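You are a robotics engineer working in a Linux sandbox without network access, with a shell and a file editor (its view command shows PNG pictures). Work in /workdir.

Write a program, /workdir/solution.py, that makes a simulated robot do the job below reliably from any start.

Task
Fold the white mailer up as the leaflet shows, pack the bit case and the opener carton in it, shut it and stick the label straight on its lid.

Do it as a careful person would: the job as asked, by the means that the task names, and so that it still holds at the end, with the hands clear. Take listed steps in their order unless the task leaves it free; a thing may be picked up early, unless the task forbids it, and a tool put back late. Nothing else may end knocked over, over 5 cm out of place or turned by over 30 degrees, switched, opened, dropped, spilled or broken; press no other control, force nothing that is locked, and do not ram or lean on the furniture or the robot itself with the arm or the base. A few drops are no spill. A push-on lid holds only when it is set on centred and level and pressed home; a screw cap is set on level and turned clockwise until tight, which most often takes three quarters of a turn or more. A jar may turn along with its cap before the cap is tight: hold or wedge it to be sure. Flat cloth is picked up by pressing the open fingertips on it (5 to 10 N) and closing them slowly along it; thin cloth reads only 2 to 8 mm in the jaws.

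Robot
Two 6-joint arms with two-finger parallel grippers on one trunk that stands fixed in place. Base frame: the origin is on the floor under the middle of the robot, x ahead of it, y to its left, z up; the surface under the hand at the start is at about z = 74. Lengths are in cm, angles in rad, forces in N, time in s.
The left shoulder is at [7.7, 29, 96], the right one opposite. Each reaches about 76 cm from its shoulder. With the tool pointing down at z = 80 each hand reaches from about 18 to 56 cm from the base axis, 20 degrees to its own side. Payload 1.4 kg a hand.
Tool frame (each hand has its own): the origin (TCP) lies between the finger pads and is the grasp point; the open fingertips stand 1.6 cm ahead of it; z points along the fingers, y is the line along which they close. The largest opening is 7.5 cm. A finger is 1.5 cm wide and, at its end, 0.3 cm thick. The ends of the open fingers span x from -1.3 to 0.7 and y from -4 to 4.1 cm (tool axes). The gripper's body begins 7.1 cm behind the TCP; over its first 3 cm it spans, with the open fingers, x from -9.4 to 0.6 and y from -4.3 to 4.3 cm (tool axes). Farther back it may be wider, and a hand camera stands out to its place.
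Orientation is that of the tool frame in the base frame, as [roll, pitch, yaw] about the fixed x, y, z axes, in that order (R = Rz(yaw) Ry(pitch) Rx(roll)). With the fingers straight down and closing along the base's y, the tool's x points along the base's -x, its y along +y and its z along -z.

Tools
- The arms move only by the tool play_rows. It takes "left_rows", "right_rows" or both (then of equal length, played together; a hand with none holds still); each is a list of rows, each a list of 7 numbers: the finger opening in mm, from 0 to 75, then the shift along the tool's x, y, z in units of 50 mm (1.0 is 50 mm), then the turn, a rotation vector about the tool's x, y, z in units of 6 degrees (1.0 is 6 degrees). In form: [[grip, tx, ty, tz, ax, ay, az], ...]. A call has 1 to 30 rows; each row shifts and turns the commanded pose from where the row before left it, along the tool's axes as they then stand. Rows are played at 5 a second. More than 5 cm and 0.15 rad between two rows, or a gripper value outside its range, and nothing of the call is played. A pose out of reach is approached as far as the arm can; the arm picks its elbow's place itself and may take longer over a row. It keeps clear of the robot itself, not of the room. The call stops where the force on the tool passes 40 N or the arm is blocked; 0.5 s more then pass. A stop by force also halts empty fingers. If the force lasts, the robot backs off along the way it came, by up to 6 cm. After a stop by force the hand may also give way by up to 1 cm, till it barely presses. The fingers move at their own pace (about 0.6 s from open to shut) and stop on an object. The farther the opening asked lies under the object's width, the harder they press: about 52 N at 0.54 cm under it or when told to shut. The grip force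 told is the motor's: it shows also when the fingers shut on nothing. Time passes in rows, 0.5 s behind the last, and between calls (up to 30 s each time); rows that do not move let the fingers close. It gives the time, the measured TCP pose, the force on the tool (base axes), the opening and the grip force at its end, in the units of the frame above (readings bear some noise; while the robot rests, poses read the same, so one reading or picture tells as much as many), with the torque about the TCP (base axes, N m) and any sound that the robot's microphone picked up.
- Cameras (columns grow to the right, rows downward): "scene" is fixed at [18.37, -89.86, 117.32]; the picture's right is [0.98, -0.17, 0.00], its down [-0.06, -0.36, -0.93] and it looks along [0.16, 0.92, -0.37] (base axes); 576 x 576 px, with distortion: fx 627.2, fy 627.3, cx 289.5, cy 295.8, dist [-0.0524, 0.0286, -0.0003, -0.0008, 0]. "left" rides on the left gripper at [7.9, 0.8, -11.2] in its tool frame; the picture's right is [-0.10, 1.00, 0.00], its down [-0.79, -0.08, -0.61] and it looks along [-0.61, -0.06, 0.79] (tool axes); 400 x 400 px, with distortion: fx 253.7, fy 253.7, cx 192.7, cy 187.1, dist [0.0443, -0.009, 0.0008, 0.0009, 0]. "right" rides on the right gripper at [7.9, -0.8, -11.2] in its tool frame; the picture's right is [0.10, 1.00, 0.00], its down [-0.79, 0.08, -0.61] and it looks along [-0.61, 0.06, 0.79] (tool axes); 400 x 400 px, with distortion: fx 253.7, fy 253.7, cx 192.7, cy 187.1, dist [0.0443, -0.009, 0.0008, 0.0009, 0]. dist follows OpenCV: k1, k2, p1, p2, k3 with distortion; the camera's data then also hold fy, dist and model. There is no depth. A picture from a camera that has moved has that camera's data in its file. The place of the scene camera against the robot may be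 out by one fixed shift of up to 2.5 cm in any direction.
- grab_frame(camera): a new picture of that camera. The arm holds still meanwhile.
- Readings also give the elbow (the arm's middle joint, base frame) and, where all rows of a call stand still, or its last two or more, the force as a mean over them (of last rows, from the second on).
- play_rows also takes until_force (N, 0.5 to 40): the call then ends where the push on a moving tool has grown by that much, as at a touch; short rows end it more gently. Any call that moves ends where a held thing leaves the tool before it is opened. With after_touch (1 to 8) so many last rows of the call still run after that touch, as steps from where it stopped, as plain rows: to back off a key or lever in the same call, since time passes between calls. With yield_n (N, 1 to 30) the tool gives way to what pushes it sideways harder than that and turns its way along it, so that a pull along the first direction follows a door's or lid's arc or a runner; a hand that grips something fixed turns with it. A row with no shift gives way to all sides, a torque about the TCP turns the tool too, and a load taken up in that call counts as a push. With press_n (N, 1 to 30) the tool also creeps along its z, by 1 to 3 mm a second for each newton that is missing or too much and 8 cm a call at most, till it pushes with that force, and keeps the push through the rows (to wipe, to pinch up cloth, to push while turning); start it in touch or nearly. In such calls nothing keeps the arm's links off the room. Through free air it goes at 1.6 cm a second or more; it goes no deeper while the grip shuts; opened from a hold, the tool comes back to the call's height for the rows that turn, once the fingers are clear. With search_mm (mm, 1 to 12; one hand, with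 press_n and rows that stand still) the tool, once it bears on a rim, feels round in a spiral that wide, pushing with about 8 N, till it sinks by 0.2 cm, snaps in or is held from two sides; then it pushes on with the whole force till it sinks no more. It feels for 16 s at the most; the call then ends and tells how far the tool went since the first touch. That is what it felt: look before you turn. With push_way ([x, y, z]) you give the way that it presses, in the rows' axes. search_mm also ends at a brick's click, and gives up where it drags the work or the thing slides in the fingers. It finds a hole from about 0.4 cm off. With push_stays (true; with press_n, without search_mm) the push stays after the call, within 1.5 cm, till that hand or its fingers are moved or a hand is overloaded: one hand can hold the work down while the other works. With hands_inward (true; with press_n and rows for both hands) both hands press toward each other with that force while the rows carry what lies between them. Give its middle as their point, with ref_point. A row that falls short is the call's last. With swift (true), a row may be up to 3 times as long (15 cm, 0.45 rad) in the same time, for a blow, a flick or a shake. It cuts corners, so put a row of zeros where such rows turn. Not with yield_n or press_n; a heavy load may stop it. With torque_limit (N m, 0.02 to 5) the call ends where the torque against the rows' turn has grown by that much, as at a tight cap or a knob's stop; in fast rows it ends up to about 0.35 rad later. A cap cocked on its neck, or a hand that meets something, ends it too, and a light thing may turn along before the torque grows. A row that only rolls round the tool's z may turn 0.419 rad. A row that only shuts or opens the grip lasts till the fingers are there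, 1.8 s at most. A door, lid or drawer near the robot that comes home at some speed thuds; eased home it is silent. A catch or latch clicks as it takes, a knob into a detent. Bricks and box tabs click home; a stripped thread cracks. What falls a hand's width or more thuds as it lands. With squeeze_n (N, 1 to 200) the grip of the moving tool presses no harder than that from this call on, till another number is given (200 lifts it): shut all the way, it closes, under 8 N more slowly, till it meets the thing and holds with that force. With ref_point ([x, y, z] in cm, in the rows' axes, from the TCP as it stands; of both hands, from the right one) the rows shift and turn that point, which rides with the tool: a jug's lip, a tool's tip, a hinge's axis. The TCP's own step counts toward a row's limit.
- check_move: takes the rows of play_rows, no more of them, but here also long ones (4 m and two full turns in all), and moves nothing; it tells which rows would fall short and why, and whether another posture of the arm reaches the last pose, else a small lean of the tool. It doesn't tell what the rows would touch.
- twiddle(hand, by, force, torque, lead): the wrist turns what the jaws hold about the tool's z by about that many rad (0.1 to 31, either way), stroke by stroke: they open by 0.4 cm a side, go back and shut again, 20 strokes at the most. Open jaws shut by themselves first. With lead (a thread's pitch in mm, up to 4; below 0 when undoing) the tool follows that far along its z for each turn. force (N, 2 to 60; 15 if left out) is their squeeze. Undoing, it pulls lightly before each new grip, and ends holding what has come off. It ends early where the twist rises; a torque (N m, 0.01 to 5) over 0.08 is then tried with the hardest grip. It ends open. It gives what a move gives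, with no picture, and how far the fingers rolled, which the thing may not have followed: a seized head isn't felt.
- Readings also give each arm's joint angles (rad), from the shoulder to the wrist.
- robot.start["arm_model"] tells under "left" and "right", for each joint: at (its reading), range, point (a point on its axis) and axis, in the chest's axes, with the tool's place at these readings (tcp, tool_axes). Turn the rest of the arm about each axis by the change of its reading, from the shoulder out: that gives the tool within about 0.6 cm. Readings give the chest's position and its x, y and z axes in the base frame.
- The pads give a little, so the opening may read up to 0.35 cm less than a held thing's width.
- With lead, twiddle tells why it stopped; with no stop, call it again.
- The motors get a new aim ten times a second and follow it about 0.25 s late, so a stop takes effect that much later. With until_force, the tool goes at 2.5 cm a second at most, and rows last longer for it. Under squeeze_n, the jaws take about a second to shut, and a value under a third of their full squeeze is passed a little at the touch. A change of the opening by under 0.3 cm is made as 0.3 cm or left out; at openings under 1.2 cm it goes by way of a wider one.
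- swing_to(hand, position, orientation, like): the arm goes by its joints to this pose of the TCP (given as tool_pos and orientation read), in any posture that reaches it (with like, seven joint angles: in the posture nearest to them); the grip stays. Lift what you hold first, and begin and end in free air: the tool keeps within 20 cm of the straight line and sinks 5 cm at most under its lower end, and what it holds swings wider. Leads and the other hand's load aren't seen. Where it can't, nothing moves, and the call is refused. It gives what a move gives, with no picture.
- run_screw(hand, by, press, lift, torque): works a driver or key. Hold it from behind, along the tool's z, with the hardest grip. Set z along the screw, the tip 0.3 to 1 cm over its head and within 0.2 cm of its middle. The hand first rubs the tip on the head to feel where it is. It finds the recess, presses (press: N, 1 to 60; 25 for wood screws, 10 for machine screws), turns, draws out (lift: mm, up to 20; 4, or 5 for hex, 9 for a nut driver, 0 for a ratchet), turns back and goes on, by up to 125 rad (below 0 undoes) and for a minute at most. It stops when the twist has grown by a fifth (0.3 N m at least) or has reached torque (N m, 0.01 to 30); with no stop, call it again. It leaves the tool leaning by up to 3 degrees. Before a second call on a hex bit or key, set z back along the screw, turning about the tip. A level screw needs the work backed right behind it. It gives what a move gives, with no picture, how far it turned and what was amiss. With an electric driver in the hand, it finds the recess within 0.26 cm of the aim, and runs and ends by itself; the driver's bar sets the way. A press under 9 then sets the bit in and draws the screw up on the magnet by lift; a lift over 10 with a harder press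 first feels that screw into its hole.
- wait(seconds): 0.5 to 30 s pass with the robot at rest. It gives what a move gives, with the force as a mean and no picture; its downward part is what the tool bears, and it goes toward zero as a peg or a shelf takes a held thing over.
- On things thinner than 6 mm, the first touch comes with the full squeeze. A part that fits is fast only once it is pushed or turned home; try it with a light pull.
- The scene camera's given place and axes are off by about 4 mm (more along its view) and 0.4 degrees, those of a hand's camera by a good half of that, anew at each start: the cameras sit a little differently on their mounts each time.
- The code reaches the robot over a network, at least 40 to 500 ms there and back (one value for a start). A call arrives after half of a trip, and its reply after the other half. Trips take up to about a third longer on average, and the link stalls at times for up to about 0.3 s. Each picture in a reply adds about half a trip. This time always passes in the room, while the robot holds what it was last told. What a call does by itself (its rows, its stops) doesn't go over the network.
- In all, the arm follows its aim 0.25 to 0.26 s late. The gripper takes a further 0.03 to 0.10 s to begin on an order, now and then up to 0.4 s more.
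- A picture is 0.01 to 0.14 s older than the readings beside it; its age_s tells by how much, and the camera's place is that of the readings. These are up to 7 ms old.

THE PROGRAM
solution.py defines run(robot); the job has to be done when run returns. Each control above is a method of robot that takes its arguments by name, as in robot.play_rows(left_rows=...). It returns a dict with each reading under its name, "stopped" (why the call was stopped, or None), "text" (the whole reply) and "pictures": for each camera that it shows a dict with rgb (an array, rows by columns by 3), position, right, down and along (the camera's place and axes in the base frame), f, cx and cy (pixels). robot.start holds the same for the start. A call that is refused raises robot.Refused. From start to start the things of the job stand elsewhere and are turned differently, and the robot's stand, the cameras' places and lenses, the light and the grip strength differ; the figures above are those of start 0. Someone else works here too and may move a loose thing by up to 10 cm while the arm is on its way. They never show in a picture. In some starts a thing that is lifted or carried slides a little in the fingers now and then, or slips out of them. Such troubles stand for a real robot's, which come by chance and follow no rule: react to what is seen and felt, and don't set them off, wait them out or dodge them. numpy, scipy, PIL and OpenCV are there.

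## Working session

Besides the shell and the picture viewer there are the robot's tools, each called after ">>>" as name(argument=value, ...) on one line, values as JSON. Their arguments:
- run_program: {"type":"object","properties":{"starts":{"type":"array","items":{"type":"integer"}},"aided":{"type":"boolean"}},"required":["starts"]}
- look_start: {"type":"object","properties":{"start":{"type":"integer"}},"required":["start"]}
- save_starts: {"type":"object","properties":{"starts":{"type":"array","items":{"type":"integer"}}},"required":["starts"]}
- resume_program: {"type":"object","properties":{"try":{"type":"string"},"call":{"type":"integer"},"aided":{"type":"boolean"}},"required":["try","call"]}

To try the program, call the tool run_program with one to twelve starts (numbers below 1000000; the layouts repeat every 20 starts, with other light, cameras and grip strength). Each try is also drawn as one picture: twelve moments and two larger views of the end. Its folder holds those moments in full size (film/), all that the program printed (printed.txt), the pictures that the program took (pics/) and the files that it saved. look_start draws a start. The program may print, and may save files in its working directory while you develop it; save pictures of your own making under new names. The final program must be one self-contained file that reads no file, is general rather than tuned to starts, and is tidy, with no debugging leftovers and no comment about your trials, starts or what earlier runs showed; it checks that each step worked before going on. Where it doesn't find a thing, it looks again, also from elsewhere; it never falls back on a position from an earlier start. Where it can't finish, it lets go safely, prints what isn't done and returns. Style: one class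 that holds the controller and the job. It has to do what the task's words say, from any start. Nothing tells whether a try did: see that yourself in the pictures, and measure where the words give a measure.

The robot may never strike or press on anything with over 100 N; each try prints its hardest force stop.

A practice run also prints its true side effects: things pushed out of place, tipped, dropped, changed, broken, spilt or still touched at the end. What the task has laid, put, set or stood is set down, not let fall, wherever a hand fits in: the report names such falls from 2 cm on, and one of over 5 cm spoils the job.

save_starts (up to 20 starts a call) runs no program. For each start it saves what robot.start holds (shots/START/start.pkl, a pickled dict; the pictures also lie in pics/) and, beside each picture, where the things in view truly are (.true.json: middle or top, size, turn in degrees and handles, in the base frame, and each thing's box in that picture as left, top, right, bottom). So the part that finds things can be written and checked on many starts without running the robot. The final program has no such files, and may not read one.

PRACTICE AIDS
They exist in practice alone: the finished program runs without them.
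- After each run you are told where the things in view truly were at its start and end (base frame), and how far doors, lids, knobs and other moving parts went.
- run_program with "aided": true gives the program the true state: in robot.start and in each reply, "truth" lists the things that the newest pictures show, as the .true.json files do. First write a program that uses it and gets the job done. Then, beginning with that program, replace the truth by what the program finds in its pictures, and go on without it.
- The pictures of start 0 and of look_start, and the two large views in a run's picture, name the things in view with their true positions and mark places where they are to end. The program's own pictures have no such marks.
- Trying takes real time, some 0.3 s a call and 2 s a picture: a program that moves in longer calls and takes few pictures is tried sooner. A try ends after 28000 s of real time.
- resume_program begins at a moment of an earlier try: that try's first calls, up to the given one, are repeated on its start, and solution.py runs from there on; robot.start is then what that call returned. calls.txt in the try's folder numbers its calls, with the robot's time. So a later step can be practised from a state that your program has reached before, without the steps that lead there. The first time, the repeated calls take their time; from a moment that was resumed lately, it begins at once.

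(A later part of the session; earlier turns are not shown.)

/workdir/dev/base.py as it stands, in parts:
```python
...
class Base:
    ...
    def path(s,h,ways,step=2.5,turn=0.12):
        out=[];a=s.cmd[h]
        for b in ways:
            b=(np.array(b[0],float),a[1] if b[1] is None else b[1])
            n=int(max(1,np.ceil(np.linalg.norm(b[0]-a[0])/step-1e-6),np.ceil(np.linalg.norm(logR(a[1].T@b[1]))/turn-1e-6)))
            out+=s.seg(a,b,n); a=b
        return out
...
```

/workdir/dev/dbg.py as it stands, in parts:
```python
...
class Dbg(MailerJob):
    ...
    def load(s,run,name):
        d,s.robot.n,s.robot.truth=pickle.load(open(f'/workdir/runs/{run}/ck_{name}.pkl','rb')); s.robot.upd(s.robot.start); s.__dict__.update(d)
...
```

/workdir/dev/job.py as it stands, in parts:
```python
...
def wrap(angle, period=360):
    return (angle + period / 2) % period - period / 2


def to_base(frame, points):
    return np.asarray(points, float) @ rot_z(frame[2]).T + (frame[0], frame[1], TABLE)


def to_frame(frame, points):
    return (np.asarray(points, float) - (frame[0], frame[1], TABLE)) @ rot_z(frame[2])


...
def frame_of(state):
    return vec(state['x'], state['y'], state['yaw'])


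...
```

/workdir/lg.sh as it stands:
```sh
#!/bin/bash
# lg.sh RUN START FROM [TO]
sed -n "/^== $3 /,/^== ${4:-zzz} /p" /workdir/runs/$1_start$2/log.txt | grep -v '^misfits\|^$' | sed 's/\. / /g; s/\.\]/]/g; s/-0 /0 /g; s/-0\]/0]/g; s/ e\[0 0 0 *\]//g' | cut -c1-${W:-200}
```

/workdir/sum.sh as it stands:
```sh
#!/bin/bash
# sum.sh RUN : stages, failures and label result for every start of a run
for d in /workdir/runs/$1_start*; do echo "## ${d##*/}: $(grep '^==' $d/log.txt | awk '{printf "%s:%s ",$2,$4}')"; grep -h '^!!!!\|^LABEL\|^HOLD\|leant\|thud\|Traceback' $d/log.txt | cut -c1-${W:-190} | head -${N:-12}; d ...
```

```bash
cd /workdir && ./sum.sh 120
```

```text
## 120_start10: prepare:0 clear:19 square:40 back:69 front:125 left:160 right:215 tuck:274 case:294 carton:320 wings:340 shut:372 peel:390 label:399 end:429 
HOLD [-2.5  0.  25. ] [-2.5 -0.  25. ] pictures 1 true skew 23.7 [42.3, -7.6, 84.3] 23 [40.3 -9.1 11.2]
LABEL [-0.  -2.   6.4] -1.1 3
## 120_start13: prepare:0 clear:19 square:55 back:100 front:165 left:201 right:255 tuck:313 case:333 carton:359 wings:379 shut:411 end:551 
!!!! FAIL shut the lid the lid does not stay shut ['shut:1669']
!!!! FAIL shut the lid the lid does not stay shut ['shut:1669']
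!!!! FAIL shut the lid the lid does not stay shut ['shut:1669']
!!!! FAIL shut the lid the lid does not stay shut ['shut:1669']
!!!! FAIL shut the lid the lid does not stay shut ['shut:1669']
!!!! FAIL shut the lid the lid does not stay shut ['shut:1669']
## 120_start14: prepare:0 clear:19 square:42 back:109 front:176 left:211 right:266 tuck:325 case:345 end:461 
!!!! FAIL pack the bit case the bit case has moved ['pack:1571', 'pick:1158', 'check:1151']
!!!! FAIL pack the bit case the bit case has moved ['pack:1571', 'pick:1158', 'check:1151']
!!!! FAIL pack the bit case the bit case has moved ['pack:1571', 'pick:1158', 'check:1151']
!!!! FAIL pack the bit case the bit case has moved ['pack:1571', 'pick:1158', 'check:1151']
!!!! FAIL pack the bit case the bit case has moved ['pack:1571', 'pick:1158', 'check:1151']
!!!! FAIL pack the bit case the bit case has moved ['pack:1571', 'pick:1158', 'check:1151']
## 120_start9: prepare:0 clear:19 square:68 back:113 front:178 left:213 right:270 tuck:329 case:349 carton:375 wings:395 shut:427 peel:445 label:454 end:487 
!!!! FAIL make room the bit case has moved ['clear_table:1197', 'pick:1156', 'check:1151']
HOLD [-2.5  0.  10. ] [-2.2  0.3  9.2] pictures 1 true skew 8.6 [41.3, -7.8, 84.5] 23 [40.  -9.1 11.2]
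LABEL [ 0.2 -1.8  6.4] -1.6 3
```

View /workdir/runs/120_start9/film.png

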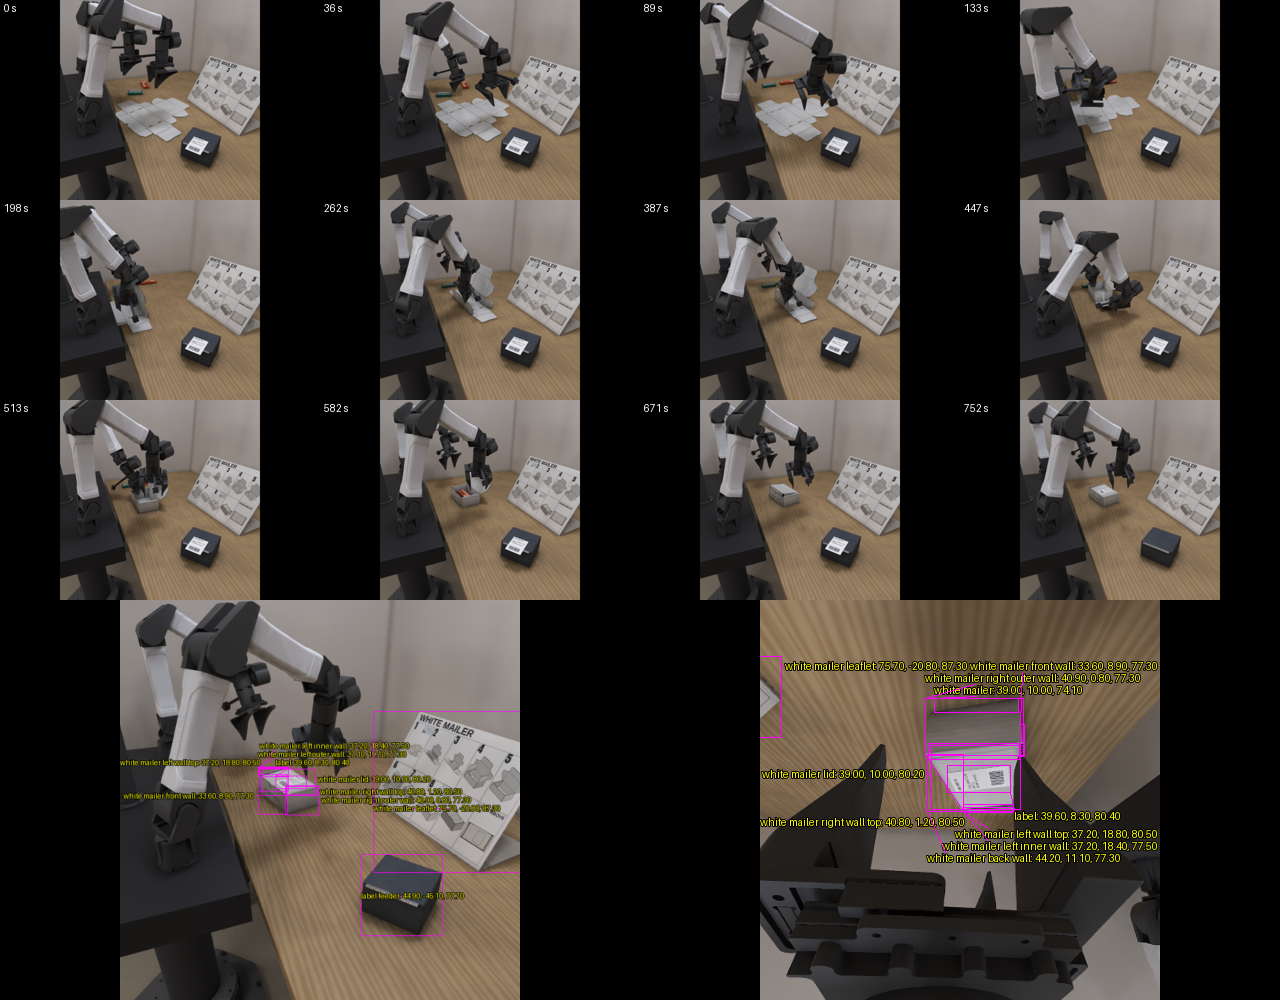

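```bash
cd /workdir && W=210 ./lg.sh 120 13 wings | grep -v back_out | cut -d' ' -f1,3- | sed 's/:1[0-9]*//' | sed -n '17,58p'; W=170 ./lg.sh 120 14 case | grep -v back_out | cut -d' ' -f1,3- | sed 's/:1[0-9]*//' | sed -n '10,20p'; ls runs/120_start14/pics | sed -n '1,400p' | grep left.png | tail -32 | tr '\n' ' '
```

```text
399 flatten_wings L[7.5 6.1 11.1] e[-0.1 0.2 0 ] F[4 4 -1] o3.51 R[7.6 -6.3 11 ] e[0 -0.3 -0.2] F[6 -2 -1] o3.51 | lid -26 Lwing 134 Rwing 124
400 flatten_wings L[7.9 5.5 11 ] e[-0.2 0.2 0.1] F[-3 1 1] o2.84 R[8.1 -5.5 10.7] e[0.1 -0.2 -0.1] F[-8 -3 0] o2.84 | lid -24 Lwing 153 Rwing 131 box[0  0.1 2.4]
401 flatten_wings L[8.3 5.1 10.8] e[-0.1 0.3 0.1] F[-5 3 1] o2.2 R[8.4 -5.2 10.6] e[0 -0.4 -0.1] F[-6 -4 0] o2.26 | tuck 53 Lwing 162 Rwing 144 box[0  0.1 1.5]
402 flatten_wings L[6.2 4.9 11.2] e[-0.1 0.1 0 ] F[-4 0 0] o2.12 R[6.4 -5.1 10.9] e[0.1 -0.3 -0.3] F[5 -3 1] o1.97 | lid 0 tuck 52 Rwing 151
403 flatten_wings L[3.9 4.8 10.7] e[-0.2 0.2 -0.1] F[1 0 -2] o1.57 R[4.1 -4.9 10.6] e[0 -0.3 -0.1] F[5 1 0] o1.65 | lid 23 tuck 48 Lwing 165
404 flatten_wings L[2.2 4.6 9.5] e[-0.2 0 0.1] F[1 3 3] o1.51 R[2.4 -4.8 9.6] e[0 -0.2 0.2] F[0 -4 4] o1.39 | back 86 lid 43 tuck 50 Lwing 168 Rwing 159
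405 flatten_wings 
406 flatten_wings L[2.9 10 10 ] e[-0.2 0 -0.2] F[-1 -1 -1] o4.03 R[3 -10 10.1] e[0 0 -0.1] F[-1 1 -1] o3.97 | lid 19 Lwing 99 Rwing 92 box[0  0.1 3.4]
407 flatten_wings L[2.9 10.9 14.9] e[-0.2 -0.1 -0.3] F[3 2 -1] o4.03 R[3 -10.9 15 ] e[0 0.1 -0.3] F[0 2 -2] o3.97 
408 fold_wings L[-1 21 15.2] e[0 0 0.2] F[-1 0 -2] o7.51 R[-0.9 -21 15.3] e[0.1 0 0.3] F[2 0 0] o7.48 
411 fold_wings [40.2 10.8 13.7] lid19 tuck52 w0.11 274/366 ERR [0.1 -0.1 -0.2] Lwing-6 Router-4
== call 411
412 lower_lid L[5.9 1.3 15 ] e[-0.1 0.1 0.2] F[-1 1 -1] o0.0 R[2 -5.2 19.6] e[-0.1 0 0 ] F[-8 -2 -2] o0.0 | box[0   0.1  0.2]
413 lower_lid R[-1.7 -1 15.4] e[0 0.2 0.1] F[6 2 2] o0.0 | lid 36 tuck 63
414 lower_lid L[1.7 1.1 13.3] e[0.5 -0.1 0.2] F[4 0 1] o0.0 
415 lower_lid L[0.5 1 12.3] e[0.6 -0.2 0.3] F[5 -1 0] o0.0 R[-3 -1.2 14.1] e[-0.1 0 -0.1] F[5 1 1] o0.0 | back 89 lid 45
416 lower_lid L[0.5 1 12.3] e[0.6 -0.2 0.2] F[4 0 1] o0.0 R[-4.3 -1.2 9.6] e[-0.8 0 0 ] F[-6 -1 3] o0.0 | tuck 108
417 lower_lid L[0.2 1.1 11.9] e[0.7 -0.1 0.2] F[4 0 2] o0.0 R[-4.1 -1.2 9 ] e[-0.6 0 -0.2] F[-3 0 3] o0.0 | lid 48 tuck 112
418 lower_lid L[-0.3 1 11.3] e[0.6 -0.2 0.2] F[3 1 4] o0.0 R[-4.2 -1.2 8.4] e[-0.5 0 -0.2] F[-2 0 2] o0.0 | lid 53
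419 lower_lid L[-0.7 1.1 10.8] e[0.6 -0.1 0.3] F[3 0 3] o0.0 R[-4.2 -1.3 7.8] e[-0.2 -0.1 -0.2] F[-2 1 2] o0.0 | lid 58
420 lower_lid L[-1.2 1 10.4] e[0.3 -0.2 0.3] F[4 2 5] o0.0 R[-4.4 -1.3 7.4] e[-0.1 -0.1 -0.3] F[-3 -1 0] o0.0 | lid 62 tuck 110 box[0.1 0.1 1.3]
421 lower_lid L[-1.5 1 10 ] e[0.2 -0.2 0.3] F[3 1 7] o0.0 R[-4.7 -1.3 7.4] e[0 -0.1 -0.3] F[2 2 -2] o0.0 | back 91 lid 64 tuck 108 Lwing 94
422 lower_lid R[-6.8 -7.8 12.3] e[1.2 0.2 0.3] F[4 1 -1] o0.0 | tuck 104
423 lower_lid L[-1.1 0 8.1] e[1.3 -1.2 1 ] F[4 3 25] o0.0 | lid 69 Lwing 88
424 lower_lid 
425 lower_lid L[-0.6 1.7 12 ] e[-1.5 0.5 -1 ] F[-4 0 -1] o0.0 | lid 47 tuck 66 Lwing 90 box[-2.7  0.3  4.3]
426 shut L[-2.6 21.4 14.6] e[-1.6 0.4 -0.4] F[1 0 -2] o7.48 R[-0.3 -20.8 15.8] e[0.7 0.2 0.8] F[-5 0 -2] o7.48 | lid 42 box[-2.8  0.4  5 ]
429 shut [37.4 10.7 18.3] lid44 tuck69 w0.05 266/329 ERR [0.1 0.2 -0.4] tuck+4 Linner-4 Router-4
!!!! shut the lid the lid does not stay shut ['shut']
434 review L[-1 21.1 15 ] e[0 0.1 0 ] F[1 0 2] o7.48 R[-0.6 -21.2 15.3] e[0.4 -0.2 0.3] F[-6 -1 -2] o7.48 
437 review [37.4 10.7 18.6] w0.06 250/317 ERR [0.1 0.1 -0.2] Linner-4 Router-4
438 lower_lid L[1.7 1 13.7] e[-0.3 -0.2 -0.3] F[1 1 0] o0.0 R[-2.9 -5.2 16.6] e[-0.2 0 0 ] F[-5 -2 -1] o0.0 
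439 lower_lid L[0 1.3 12.1] e[0.1 0.1 0 ] F[5 -1 0] o0.0 | lid 45
440 lower_lid L[0 1.3 12 ] e[0.1 0.1 0 ] F[2 0 0] o0.0 R[-3.9 -0.8 9.8] e[-0.3 0.4 0.1] F[-4 -2 2] o0.0 | lid 62 tuck 71 box[ 1.9 0   3.2]
441 lower_lid L[-0.4 1.3 11.8] e[0 0.1 0.1] F[1 0 -1] o0.0 R[-3.5 -1.1 9.3] e[0.1 0.1 0.1] F[-1 0 4] o0.0 | tuck 76 box[ 2.3 0   3.9]
442 lower_lid L[-1 1.2 11.3] e[-0.1 0 0.1] F[2 -1 0] o0.0 R[-3.6 -1 8.7] e[0.1 0.2 0.1] F[-1 -1 3] o0.0 | lid 66 tuck 78 Lwing 88
443 lower_lid L[-1.2 1.2 10.7] e[0 0 0.2] F[2 0 1] o0.0 R[-4 -1.2 8 ] e[0 0 -0.1] F[-1 0 3] o0.0 
444 lower_lid L[-1.3 1 10.3] e[0.3 -0.2 0.3] F[1 1 3] o0.0 R[-4.2 -1.3 7.7] e[0.2 -0.1 -0.1] F[0 0 3] o0.0 | lid 68
445 lower_lid L[-1.7 1.1 9.8] e[0.1 -0.1 0.1] F[2 0 2] o0.0 R[-4.5 -1.3 7.4] e[0.1 -0.1 -0.3] F[3 0 -1] o0.0 | lid 72 tuck 69
446 lower_lid R[-7.9 -8.2 12.1] e[0.1 -0.2 0.1] F[4 1 -1] o0.0 | tuck 65
447 lower_lid L[-1.6 0.8 7.1] e[0.8 -0.4 0.1] F[2 0 13] o0.0 | lid 86 tuck 37
448 lower_lid 
356 pack R[-2.9 -35.9 17.7] e[0.1 0.1 -0.3] F[0 1 -2] o7.45 | box[0  -0.1  0 ]
357 pick L[-5.2 31 11.7] e[0.1 -0.1 0.1] F[-4 -2 0] o7.46 
found case [ 28.2  39.1 -42.6] error [-0.43, -0.21] 0.4 pictures 1
359 pick L[-8.1 31.5 3.5] e[0.2 0 0.3] F[-1 1 1] o7.46 
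361 pick L[-8.3 31.4 0.6] e[0 -0.1 -0.1] F[-2 1 2] o7.46 
!!!! pack the bit case the bit case has moved ['pack', 'pick:1158', 'check:1151']
367 review L[-1.2 21 15.2] e[-0.2 0 0.2] F[-1 0 0] o7.46 R[-1.2 -21 15.1] e[-0.2 0 0.1] F[-6 0 -1] o7.45 
370 review [41 8.9 7.9] tuck59 w0.04 207/294 ERR [0.1 -0.1 -0.2] Louter-4
371 stand_box L[-1 21 15] F[-3 0 0] o7.46 R[-1 -21 15.1] e[0 0 0.1] F[-3 0 -1] o7.45 
374 stand_box [41 9 7.7] tuck52 w0.04 213/297 ERR [0.2 0 -0.4] lid-5 tuck-10 Louter-4
375 pack R[-3.1 -36 18.1] e[-0.1 0 0.1] F[1 -1 -1] o7.45 
357_left.png 365_left.png 377_left.png 387_left.png 392_left.png 394_left.png 396_left.png 402_left.png 406_left.png 411_left.png 413_left.png 415_left.png 421_left.png 425_left.png 430_left.png 432_left.png 434_left.png 440_left.png 444_left.png 449_left.png 451_left.png 453_left.png 459_left.png 463_left.png 468_left.png 470_left.png 472_left.png 478_left.png 482_left.png 487_left.png 489_left.png 491_left.png 
```

```bash
cd /workdir && cat > tmp/things.py <<E
import sys; sys.path.insert(0,'/workdir/dev')
import pickle,numpy as np
from job import *
np.set_printoptions(suppress=True,precision=1)
for run in sys.argv[1:]:
    T=pickle.load(open(f'/workdir/runs/{run}/trace.pkl','rb')); A=pickle.load(open(f'/workdir/runs/{run}/ck_end.pkl','rb'))[0]['anchor']; last={}
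    for t in T:
        if t['stage'] in('case','carton','wings','shut'):
            for k,v in t['things'].items():
                if k=='label': continue
                c=to_base(A[1],to_frame(A[0],v['centre'])); b=frame_of(t['state']); p=np.r_[to_frame(b,c),wrap(v['yaw']+A[1][2]-A[0][2]-b[2]-90,180)]
                if abs(p[1])<6 and np.abs((p-last.get(k,99))*(1,1,1,.1)).max()>0.25: print(run,t['n'],t['where'],k,p,'box err',(t['box']-b)); last[k]=p
E
python3 tmp/things.py 120_start13 120_start9 120_start10 | head -40; W=170 ./lg.sh 120 13 carton wings | cut -d' ' -f1,3- | sed 's/:1[0-9]*//' | tail -11; python3 - <<E
import cv2,numpy as np,glob
f=sorted(glob.glob('/workdir/runs/120_start14/pics/*left.png')); print([x[-12:] for x in f[-34:-24]])
cv2.imwrite('/workdir/tmp/v.png',np.hstack([cv2.imread(f'/workdir/runs/120_start14/pics/{n}_left.png') for n in (392,394,396)]))
E
```

```text
120_start13 353 pack:1573 bit case [ 0.2 -0.2 10.5 -0.4] box err [-0.1 -0.1 -0.4]
120_start13 355 set_down:1178 bit case [0.1 0.8 1.4 0.6] box err [-0.1 -0.1 -0.4]
120_start13 373 pack:1573 opener carton [ 0.1  0.5 10.2 -0.4] box err [ 0.1 -0.1 -0.4]
120_start13 375 set_down:1178 opener carton [ 0.3  1.2  3.2 -0.4] box err [ 0.1 -0.1 -0.4]
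120_start13 386 crease_wings:1593 bit case [-0.2  0.8  1.3  1.9] box err [ 0.8 -0.7 -2.2]
120_start13 388 crease_wings:1596 bit case [-0.2  0.7  1.6  1.6] box err [ 0.7 -0.2 -4.4]
120_start13 389 crease_wings:1597 opener carton [0.1 1.1 3.5 0.9] box err [ 0.6 -0.2 -5.1]
120_start13 391 crease_wings:1600 bit case [-0.2  0.6  1.9  1.9] box err [ 0.6 -0.2 -5.1]
120_start13 392 crease_wings:1602 bit case [-0.3  0.8  1.2  1.7] box err [ 0.3 -0.2 -3.4]
120_start13 392 crease_wings:1602 opener carton [0.1 1.1 3.1 1.7] box err [ 0.3 -0.2 -3.4]
120_start13 400 flatten_wings:1617 opener carton [0.2 1.7 3.1 2.3] box err [ 0.  -0.1 -2.4]
120_start13 402 flatten_wings:1619 opener carton [-0.   1.6  3.1  2.7] box err [ 0.  -0.1 -1.1]
120_start13 403 flatten_wings:1619 opener carton [-0.5  1.9  3.1  1.7] box err [ 0.  -0.1 -1.1]
120_start13 406 flatten_wings:1621 opener carton [-0.2  2.8  3.1  3.3] box err [ 0.  -0.1 -3.4]
120_start13 412 lower_lid:1641 bit case [-0.5  0.7  1.2  3.7] box err [ 0.1 -0.1 -0.2]
120_start13 412 lower_lid:1641 opener carton [-0.1  1.2  3.1  2.7] box err [ 0.1 -0.1 -0.2]
120_start13 421 lower_lid:1656 opener carton [-0.2  1.5  4.2  1.6] box err [-0.  -0.1 -1.3]
120_start13 423 lower_lid:1659 opener carton [-0.3  2.   4.5 -2.4] box err [ 0.1 -0.1 -1.3]
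120_start13 424 lower_lid:1660 bit case [-0.5  0.3  1.2  2.6] box err [ 0.1 -0.1 -1.3]
120_start13 425 lower_lid:1661 opener carton [-0.1  1.7  3.1  4.6] box err [ 2.6  0.4 -4.3]
120_start13 479 back_out:988 bit case [-0.8  0.4  1.2  1.8] box err [ 0.1  0.  -0.5]
120_start13 488 lower_lid:1652 opener carton [-0.4  1.5  3.1  3.4] box err [-0.7 -0.5 -1.7]
120_start9 369 pack:1573 bit case [ 0.4 -0.1 10.1 -0.9] box err [ 0.1 -0.1 -0.2]
120_start9 371 set_down:1178 bit case [0.7 0.4 1.4 0.7] box err [-0.  -0.2  0.5]
120_start9 389 pack:1573 opener carton [ 0.4  0.5 10.1 -0.3] box err [ 0.1 -0.  -0.2]
120_start9 391 set_down:1178 opener carton [ 0.3  1.   3.1 -0.3] box err [ 0.1 -0.  -0.2]
120_start9 402 crease_wings:1593 bit case [0.1 0.6 1.3 0.7] box err [ 0.5 -0.6 -1.2]
120_start9 402 crease_wings:1593 opener carton [-0.4  1.2  3.1 -1.3] box err [ 0.5 -0.6 -1.2]
120_start9 415 flatten_wings:1617 opener carton [-0.2  1.5  3.1 -1. ] box err [-0.1 -0.1 -0.5]
120_start9 416 flatten_wings:1617 opener carton [-0.2  1.9  3.1 -0.9] box err [-0.1 -0.1 -1.4]
120_start9 417 flatten_wings:1617 opener carton [-0.2 -1.3  3.1 -3. ] box err [-0.1 -0.1 -0.5]
120_start9 418 flatten_wings:1619 opener carton [-0.6 -1.4  3.1 -3.4] box err [-0.1 -0.1 -1.9]
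120_start9 422 flatten_wings:1621 opener carton [-0.6 -1.1  3.1 -3.9] box err [-0.1 -0.1 -2.4]
120_start9 428 lower_lid:1641 bit case [ 0.1  1.9  1.2 -0.3] box err [ 0.1  0.  -0.3]
120_start9 428 lower_lid:1641 opener carton [-0.3 -1.9  3.1 -4.3] box err [ 0.1  0.  -0.3]
120_start9 439 lower_lid:1659 opener carton [-0.4 -2.3  3.5 -0.1] box err [-0.   0.  -2.1]
120_start10 314 pack:1573 bit case [ 0.4 -0.1 10.1 -0.1] box err [-0.1 -0.1  0.3]
120_start10 316 set_down:1178 bit case [0.2 1.  1.3 0.9] box err [-0.1 -0.1  0.3]
120_start10 334 pack:1573 opener carton [ 0.7  0.4  9.8 -0.1] box err [ 0.  -0.1  0.3]
120_start10 336 set_down:1178 opener carton [ 0.3  1.   3.1 -0.1] box err [ 0.  -0.1  0.3]
found carton [50.4 35.3  0 ] error [0.43, 0.0] -0.7 pictures 1
367 pick L[13 25 3.6] e[0.1 0.2 0.4] F[-1 -1 2] o7.48 
369 pick L[12.8 24.9 0.5] e[0 0.1 -0.2] F[1 0 2] o7.48 
371 pick L[12.8 24.8 0.4] e[-0.1 0 -0.3] F[0 0 -1] o4.15 
372 pick L[12.5 24.8 3.2] e[-0.3 0 -0.5] F[1 0 -3] o4.15 
373 pack L[-0.1 0 9.6] e[-0.4 0 -0.1] F[-5 3 0] o4.15 
375 set_down L[0.2 0.7 2.5] e[-0.2 -0.1 -0.2] F[-2 2 1] o4.15 
376 set_down L[0.2 0.8 2.5] e[-0.1 0 -0.2] F[0 0 0] o5.13 
377 set_down L[0.1 0.8 9.7] e[-0.3 0 -0.3] F[-1 -1 -3] o5.13 
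379 pack L[-0.4 18.7 9.9] e[0.3 -0.1 -0.1] F[1 -1 -1] o5.13 
== call 379
['320_left.png', '328_left.png', '357_left.png', '365_left.png', '377_left.png', '387_left.png', '392_left.png', '394_left.png', '396_left.png', '402_left.png']
```

View /workdir/tmp/v.png

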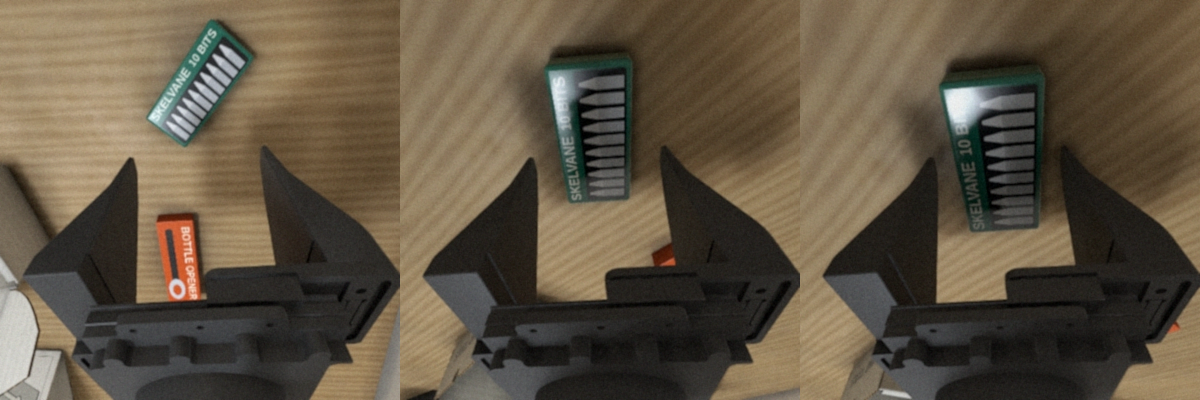

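```bash
cd /workdir && sed -n 1,116p src/2_vision.py
```

```text
# ---------------------------------------------------------------- pictures
# A shot is a picture's dict with the camera's place ('eye', 'axes') and maps of 'hue', 'green' and 'light',
# all three measured from the table's wood.

VIEW_CENTRE = vec(40, 0, 0)


def project(shot, points):
    local = (points - shot['eye']) @ shot['axes']
    depth = np.maximum(local[..., 2], 1e-3)
    x, y = np.clip(local[..., 0] / depth, -2, 2), np.clip(local[..., 1] / depth, -2, 2)
    k1, k2, p1, p2, k3 = shot['dist']
    r2 = x * x + y * y
    radial = 1 + r2 * (k1 + r2 * (k2 + r2 * k3))
    return np.stack([shot['f'] * (x * radial + 2 * p1 * x * y + p2 * (r2 + 2 * x * x)) + shot['cx'],
                     shot['fy'] * (y * radial + 2 * p2 * x * y + p1 * (r2 + 2 * y * y)) + shot['cy']], -1)


def top_view(shot, image, xs, ys, height):
    """The image laid on a level plane; rows follow xs and columns ys. Unseen places are 0."""
    points = np.stack([*np.meshgrid(xs, ys, indexing='ij'), np.full((len(xs), len(ys)), TABLE + height)], -1)
    pixels = project(shot, points).astype(np.float32)
    return cv2.remap(image.astype(np.float32), pixels[..., 0], pixels[..., 1], cv2.INTER_LINEAR)


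def sample(image, pixels):
    return map_coordinates(image, [pixels[..., 1], pixels[..., 0]], order=1, cval=np.nan)


def shades(rgb):
    """Blueness, greenness and brightness, all logarithmic. Card is bluer than the table's wood."""
    smooth = cv2.GaussianBlur(rgb.astype(np.float32), (0, 0), 0.7) + 2
    return np.log(smooth[..., 2] / smooth[..., 0]), np.log(smooth[..., 1] / smooth[..., 0]), np.log(smooth.mean(2))


def wood_hue(shot, hue):
    """The hue of the table top, or None if too little of the table is in view."""
    xs, ys = np.arange(25, 60, 0.5), np.arange(-45, 45, 0.5)
    lit = top_view(shot, shot['light'], xs, ys, 0) > np.log(45)
    hues = top_view(shot, hue, xs, ys, 0)[lit]
    if len(hues) < 1000:
        return None
    return float(np.median(hues[hues < np.percentile(hues, 10) + 0.2]))


def card_votes(shot):
    """+1 where the picture shows card, -1 where it shows wood."""
    wood = (np.abs(shot['hue']) < 0.2) & (shot['light'] > -0.9)
    return ((shot['hue'] > 0.28) & (shot['light'] > -0.15)).astype(np.float32) - wood


def match_blank(shots, guess, span, turn):
    """The frame near the guess in which the flat blank best covers the card seen, and the cm² that agree."""
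    cell, half = 0.4, 32
    offsets = np.arange(-half - span, half + span, cell)
    votes = sum(top_view(shot, card_votes(shot), guess[0] + offsets, guess[1] + offsets, CARD) for shot in shots)
    best = (-np.inf, None)
    for yaw in guess[2] + np.arange(-turn, turn + 1, 2.0):
        blank = np.zeros((round(2 * half / cell),) * 2, np.uint8)
        for *_, outline in PANELS.values():
            corners = (outline @ rot_z(yaw)[:2, :2].T + half) / cell
            cv2.fillPoly(blank, [np.round(corners[:, ::-1] * 8).astype(np.int32)], 1, shift=3)
        template = 2 * blank.astype(np.float32) - cv2.dilate(blank, np.ones((11, 11), np.uint8))
        scores = cv2.matchTemplate(np.clip(votes, -1, 1), template, cv2.TM_CCORR) * cell ** 2
        row, column = np.unravel_index(scores.argmax(), scores.shape)
        if scores[row, column] > best[0]:
            best = scores[row, column], vec(guess[0] + row * cell - span, guess[1] + column * cell - span, yaw)
    return best[1], best[0]


def seen_from(shot, point, axes):
    """The shot as it would be if the plane through the point, with these axes, were the table at VIEW_CENTRE."""
    return dict(shot, eye=(shot['eye'] - point) @ axes + VIEW_CENTRE + TABLE * EZ, axes=axes.T @ shot['axes'])


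def disc(size):
    return cv2.getStructuringElement(cv2.MORPH_ELLIPSE, (size, size))


def patches(shot, mask, height, trim, bridge):
    """Frame, length and width of each patch that the mask makes on a level plane.

    Spurs under `trim` mm are cut off, and pieces less than `bridge` mm apart count as one.
    """
    xs, ys = np.arange(16, 72, 0.1), np.arange(-62, 62, 0.1)
    image = (top_view(shot, mask, xs, ys, height) > 0.5).astype(np.uint8)
    image = cv2.morphologyEx(image, cv2.MORPH_CLOSE, disc(9))
    cv2.fillPoly(image, cv2.findContours(image, cv2.RETR_EXTERNAL, cv2.CHAIN_APPROX_SIMPLE)[0], 1)
    image = cv2.morphologyEx(image, cv2.MORPH_OPEN, disc(trim))
    groups = cv2.connectedComponents(cv2.dilate(image, np.ones((bridge, bridge), np.uint8)))[1] * image
    found = []
    for group in np.flatnonzero(np.bincount(groups.ravel())[1:] > 500) + 1:
        (column, row), (wide, high), angle = cv2.minAreaRect(cv2.findNonZero((groups == group).astype(np.uint8)))
        frame = vec(xs[0] + row / 10, ys[0] + column / 10, wrap(90 * (wide > high) - angle, 180))
        found.append((frame, vec(max(wide, high), min(wide, high)) / 10 + 0.1))
    return found


def spot(shot, name, level=0):
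    """The frame in which the shot shows the thing, and by how much its size there is off; None if unseen."""
    size = SIZES[name]
    height = level + size[2] / 2
    if name == 'label':
        feeder = (shot['hue'] > 0.35) & (np.abs(shot['light'] + 0.75) < 0.6)
        found = [patch for patch in patches(shot, (shot['hue'] > 0.2) & (shot['light'] > 0), height, 31 if level else 9, 1)
                 if not level or top_view(shot, feeder, *(patch[0][:2, None] + np.arange(-7, 8)), height).mean() > 0.15]
    else:
        mask = shot['green'] > 0.4 if name == 'bit case' else shot['green'] < -0.27
        found = patches(shot, mask & (shot['light'] > -1.8), height, 3, 45)
    return min(((frame, max(*(size[:2] - seen), *(seen - size[:2]) / (1 + size[2]))) for frame, seen in found),
               key=lambda choice: choice[1], default=None)


# ---------------------------------------------------------------- fitting the mailer's edges to pictures
# A state gives the box frame ('x', 'y', 'yaw') and the angle of each panel that is folded.
```

```bash
cd /workdir && W=200 ./lg.sh 120 9 wings shut | cut -d' ' -f1,3- | sed 's/:1[0-9]*//' | sed -n '5,28p'; python3 - <<E
import pickle,numpy as np
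for t in pickle.load(open('/workdir/runs/120_start9/trace.pkl','rb')):
    if 404<=t['n']<=428: print(t['n'],{k[:3]:(v['centre'],v['tilt']) for k,v in t['things'].items()},np.round([t['state'][k] for k in('x','y','yaw')],1))
E
```

```text
401 crease_wings L[7.8 9.7 11.5] e[-0.3 0.1 0.1] F[4 0 -2] o7.5 R[8.3 -9.8 11.3] e[0.1 -0.2 -0.1] F[3 1 -4] o7.5 
402 crease_wings L[8 9.7 11.5] e[-0.2 0.1 0.2] F[0 1 0] o0.21 R[8.1 -9.6 11.7] e[0 0.1 0.3] F[0 0 -1] o0.21 | Lwing 34 Rwing 34 box[-0.4  0.6  1.2]
403 crease_wings L[7.7 7.7 12 ] e[-0.1 0.5 0.3] F[0 5 0] o0.21 R[8 -9.4 11.8] e[-0.1 0.2 0.3] F[0 -1 1] o0.21 | Lwing 119 Rwing 40 box[-0.4  0.6  1.9]t1
404 crease_wings | box[-0.3  0.6  1.9]t1
405 crease_wings L[7.9 9.4 11.8] e[0 0 0.3] F[2 -2 1] o0.21 R[7.9 -6.8 12.1] e[0.2 0.5 0.4] F[-7 -4 1] o0.21 | Lwing 42 Rwing 120 box[-0.4  0.2  2.6]t1
406 crease_wings | box[-0.4  0.2  2.6]t1
407 crease_wings L[7.9 9 11.9] e[0.2 0.1 0.2] F[3 -1 -2] o0.21 R[7.9 -8.8 12.2] e[0.2 0.1 0.4] F[0 1 4] o0.21 | lid -26 Lwing 63 Rwing 66 box[-0.1  0.4  1.9]t1
408 crease_wings L[7.9 9 11.9] e[0.2 0.1 0.2] F[1 0 0] o3.01 R[7.8 -8.9 12 ] e[0.1 0 0.3] F[1 1 1] o3.01 
409 crease_wings L[2.7 14.8 15.2] e[0.1 0.2 0.1] F[-3 -2 0] o3.01 R[2.7 -14.7 15.2] e[0 -0.1 0.1] F[1 1 2] o3.01 
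412 fold_wings [39.2 9.5 7.6] lid-23 Rwing65 w0.06 179/242 ERR [-0.1 -0.1 -0.5] tuck-6 Router-4
413 flatten_wings L[7.7 12.1 10.9] e[-0.2 0 0 ] F[-5 -2 2] o5.52 R[7.9 -12.1 11 ] e[0.1 0 0 ] F[-7 0 2] o5.52 | box[0.1 0.1 0.5]
414 flatten_wings L[7.8 6.7 10.9] e[-0.3 0.1 0 ] F[-4 0 0] o5.52 R[7.8 -6.8 11.1] e[-0.2 -0.1 0.2] F[-4 -2 1] o5.52 | lid -30 Lwing 118 Rwing 114
415 flatten_wings L[7.5 6.2 10.9] e[-0.1 0.2 -0.2] F[6 4 -1] o3.52 R[7.8 -6.2 11 ] e[0.1 -0.3 -0.1] F[4 -3 -1] o3.52 | lid -25 Lwing 134 Rwing 123
416 flatten_wings L[7.9 5.4 10.7] e[-0.2 0.1 -0.1] F[-4 1 1] o2.83 R[8.2 -5.6 10.8] e[0.2 -0.3 0 ] F[1 -3 0] o2.85 | Lwing 152 Rwing 134 box[0.1 0.1 1.4]
417 flatten_wings L[8.3 5.1 10.6] e[-0.1 0.2 -0.1] F[-5 3 2] o2.23 R[8.5 -5.2 10.6] e[0.2 -0.4 -0.1] F[-4 -4 1] o2.0 | Lwing 162 Rwing 152 box[0.1 0.1 0.5]
418 flatten_wings L[6 4.7 11.1] e[-0.4 0 -0.1] F[4 1 -2] o2.09 R[6.5 -5 11 ] e[0.2 -0.2 -0.2] F[6 -1 -2] o2.0 | lid -1 tuck 56 Rwing 156 box[0.1 0.1 1.9]
419 flatten_wings L[3.8 4.6 10.7] e[-0.2 0 -0.1] F[-2 0 0] o1.5 R[4.3 -4.8 10.7] e[0.2 -0.2 -0.1] F[3 -1 0] o1.54 | lid 22 tuck 53 Lwing 165 Rwing 161
420 flatten_wings L[2.1 4.5 9.5] e[-0.3 -0.1 0.1] F[1 2 5] o1.52 R[2.4 -4.6 9.6] e[0 0 0.2] F[1 -1 2] o1.52 | back 88 lid 41 Lwing 166 Rwing 163
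421 flatten_wings 
422 flatten_wings L[3 10 10.3] e[0 0 0.1] F[-2 -1 1] o4.0 R[3.1 -10 10 ] e[0.1 0 -0.2] F[-2 1 -2] o4.03 | lid 17 Lwing 97 Rwing 96
423 flatten_wings L[2.9 10.9 14.9] e[-0.2 -0.1 -0.3] F[0 -1 -3] o4.0 R[3.1 -11 15.1] e[0 0 -0.1] F[-2 1 -2] o4.03 
424 fold_wings L[-0.9 21 15.1] e[0.1 0 0.1] F[-1 -1 -2] o7.5 R[-0.9 -20.8 15 ] e[0.1 0.2 0 ] F[-4 0 -1] o7.5 
427 fold_wings [39 10.3 10.2] lid19 Lwing92 Rwing98 w0.10 330/426 ERR [0.1 0 -0.3] Lwing-5 Router-4
== call 427
404 {'bit': ([39.1, 10.1, 75.3], 1), 'ope': ([38.6, 10.6, 77.2], 1), 'lab': ([41.4, -47.6, 81.5], 0)} [39.   9.8  8.2]
405 {'bit': ([39.2, 9.7, 75.4], 1), 'ope': ([38.7, 10.2, 77.2], 1), 'lab': ([41.4, -47.6, 81.5], 0)} [39.   9.4  8.9]
406 {'bit': ([39.2, 9.7, 75.4], 1), 'ope': ([38.7, 10.2, 77.2], 1), 'lab': ([41.4, -47.6, 81.5], 0)} [39.   9.4  8.9]
407 {'bit': ([39.4, 9.9, 75.4], 1), 'ope': ([38.9, 10.5, 77.3], 1), 'lab': ([41.4, -47.6, 81.5], 0)} [39.2  9.6  8.2]
408 {'bit': ([39.4, 9.9, 75.2], 0), 'ope': ([38.9, 10.5, 77.1], 0), 'lab': ([41.4, -47.6, 81.5], 0)} [39.3  9.6  8.2]
409 {'bit': ([39.4, 9.9, 75.2], 0), 'ope': ([38.9, 10.5, 77.1], 0), 'lab': ([41.4, -47.6, 81.5], 0)} [39.3  9.6  8.2]
413 {'ope': ([38.9, 10.5, 77.1], 0), 'lab': ([41.4, -47.6, 81.5], 0)} [39.3  9.6  8.2]
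414 {'ope': ([38.9, 10.5, 77.1], 0), 'lab': ([41.4, -47.6, 81.5], 0)} [39.3  9.6  8.2]
415 {'ope': ([39.0, 10.9, 77.1], 0), 'lab': ([41.4, -47.6, 81.5], 0)} [39.3  9.6  8.2]
416 {'ope': ([38.9, 11.2, 77.1], 0), 'lab': ([41.4, -47.6, 81.5], 0)} [39.3  9.6  9.1]
417 {'ope': ([39.4, 8.1, 77.1], 0), 'lab': ([41.4, -47.6, 81.5], 0)} [39.3  9.6  8.2]
418 {'ope': ([39.0, 7.9, 77.1], 0), 'lab': ([41.4, -47.6, 81.5], 0)} [39.3  9.6  9.5]
419 {'ope': ([38.9, 8.0, 77.1], 0), 'lab': ([41.4, -47.6, 81.5], 0)} [39.3  9.6  9.1]
420 {'ope': ([38.9, 8.1, 77.1], 0), 'lab': ([41.4, -47.6, 81.5], 0)} [39.3  9.6  9.5]
421 {'ope': ([38.9, 8.1, 77.1], 0), 'lab': ([41.4, -47.6, 81.5], 0)} [39.3  9.6  9.5]
422 {'ope': ([39.0, 8.2, 77.1], 0), 'lab': ([41.4, -47.6, 81.5], 0)} [39.3  9.6 10.1]
423 {'ope': ([39.0, 8.2, 77.1], 0), 'lab': ([41.4, -47.6, 81.5], 0)} [39.3  9.6 10.1]
424 {'ope': ([39.0, 8.2, 77.1], 0), 'lab': ([41.4, -47.6, 81.5], 0)} [39.3  9.6 10.1]
428 {'bit': ([38.8, 12.0, 75.2], 0), 'ope': ([39.0, 8.2, 77.1], 0), 'lab': ([41.4, -47.6, 81.5], 0)} [38.9 10.3 10.5]
```

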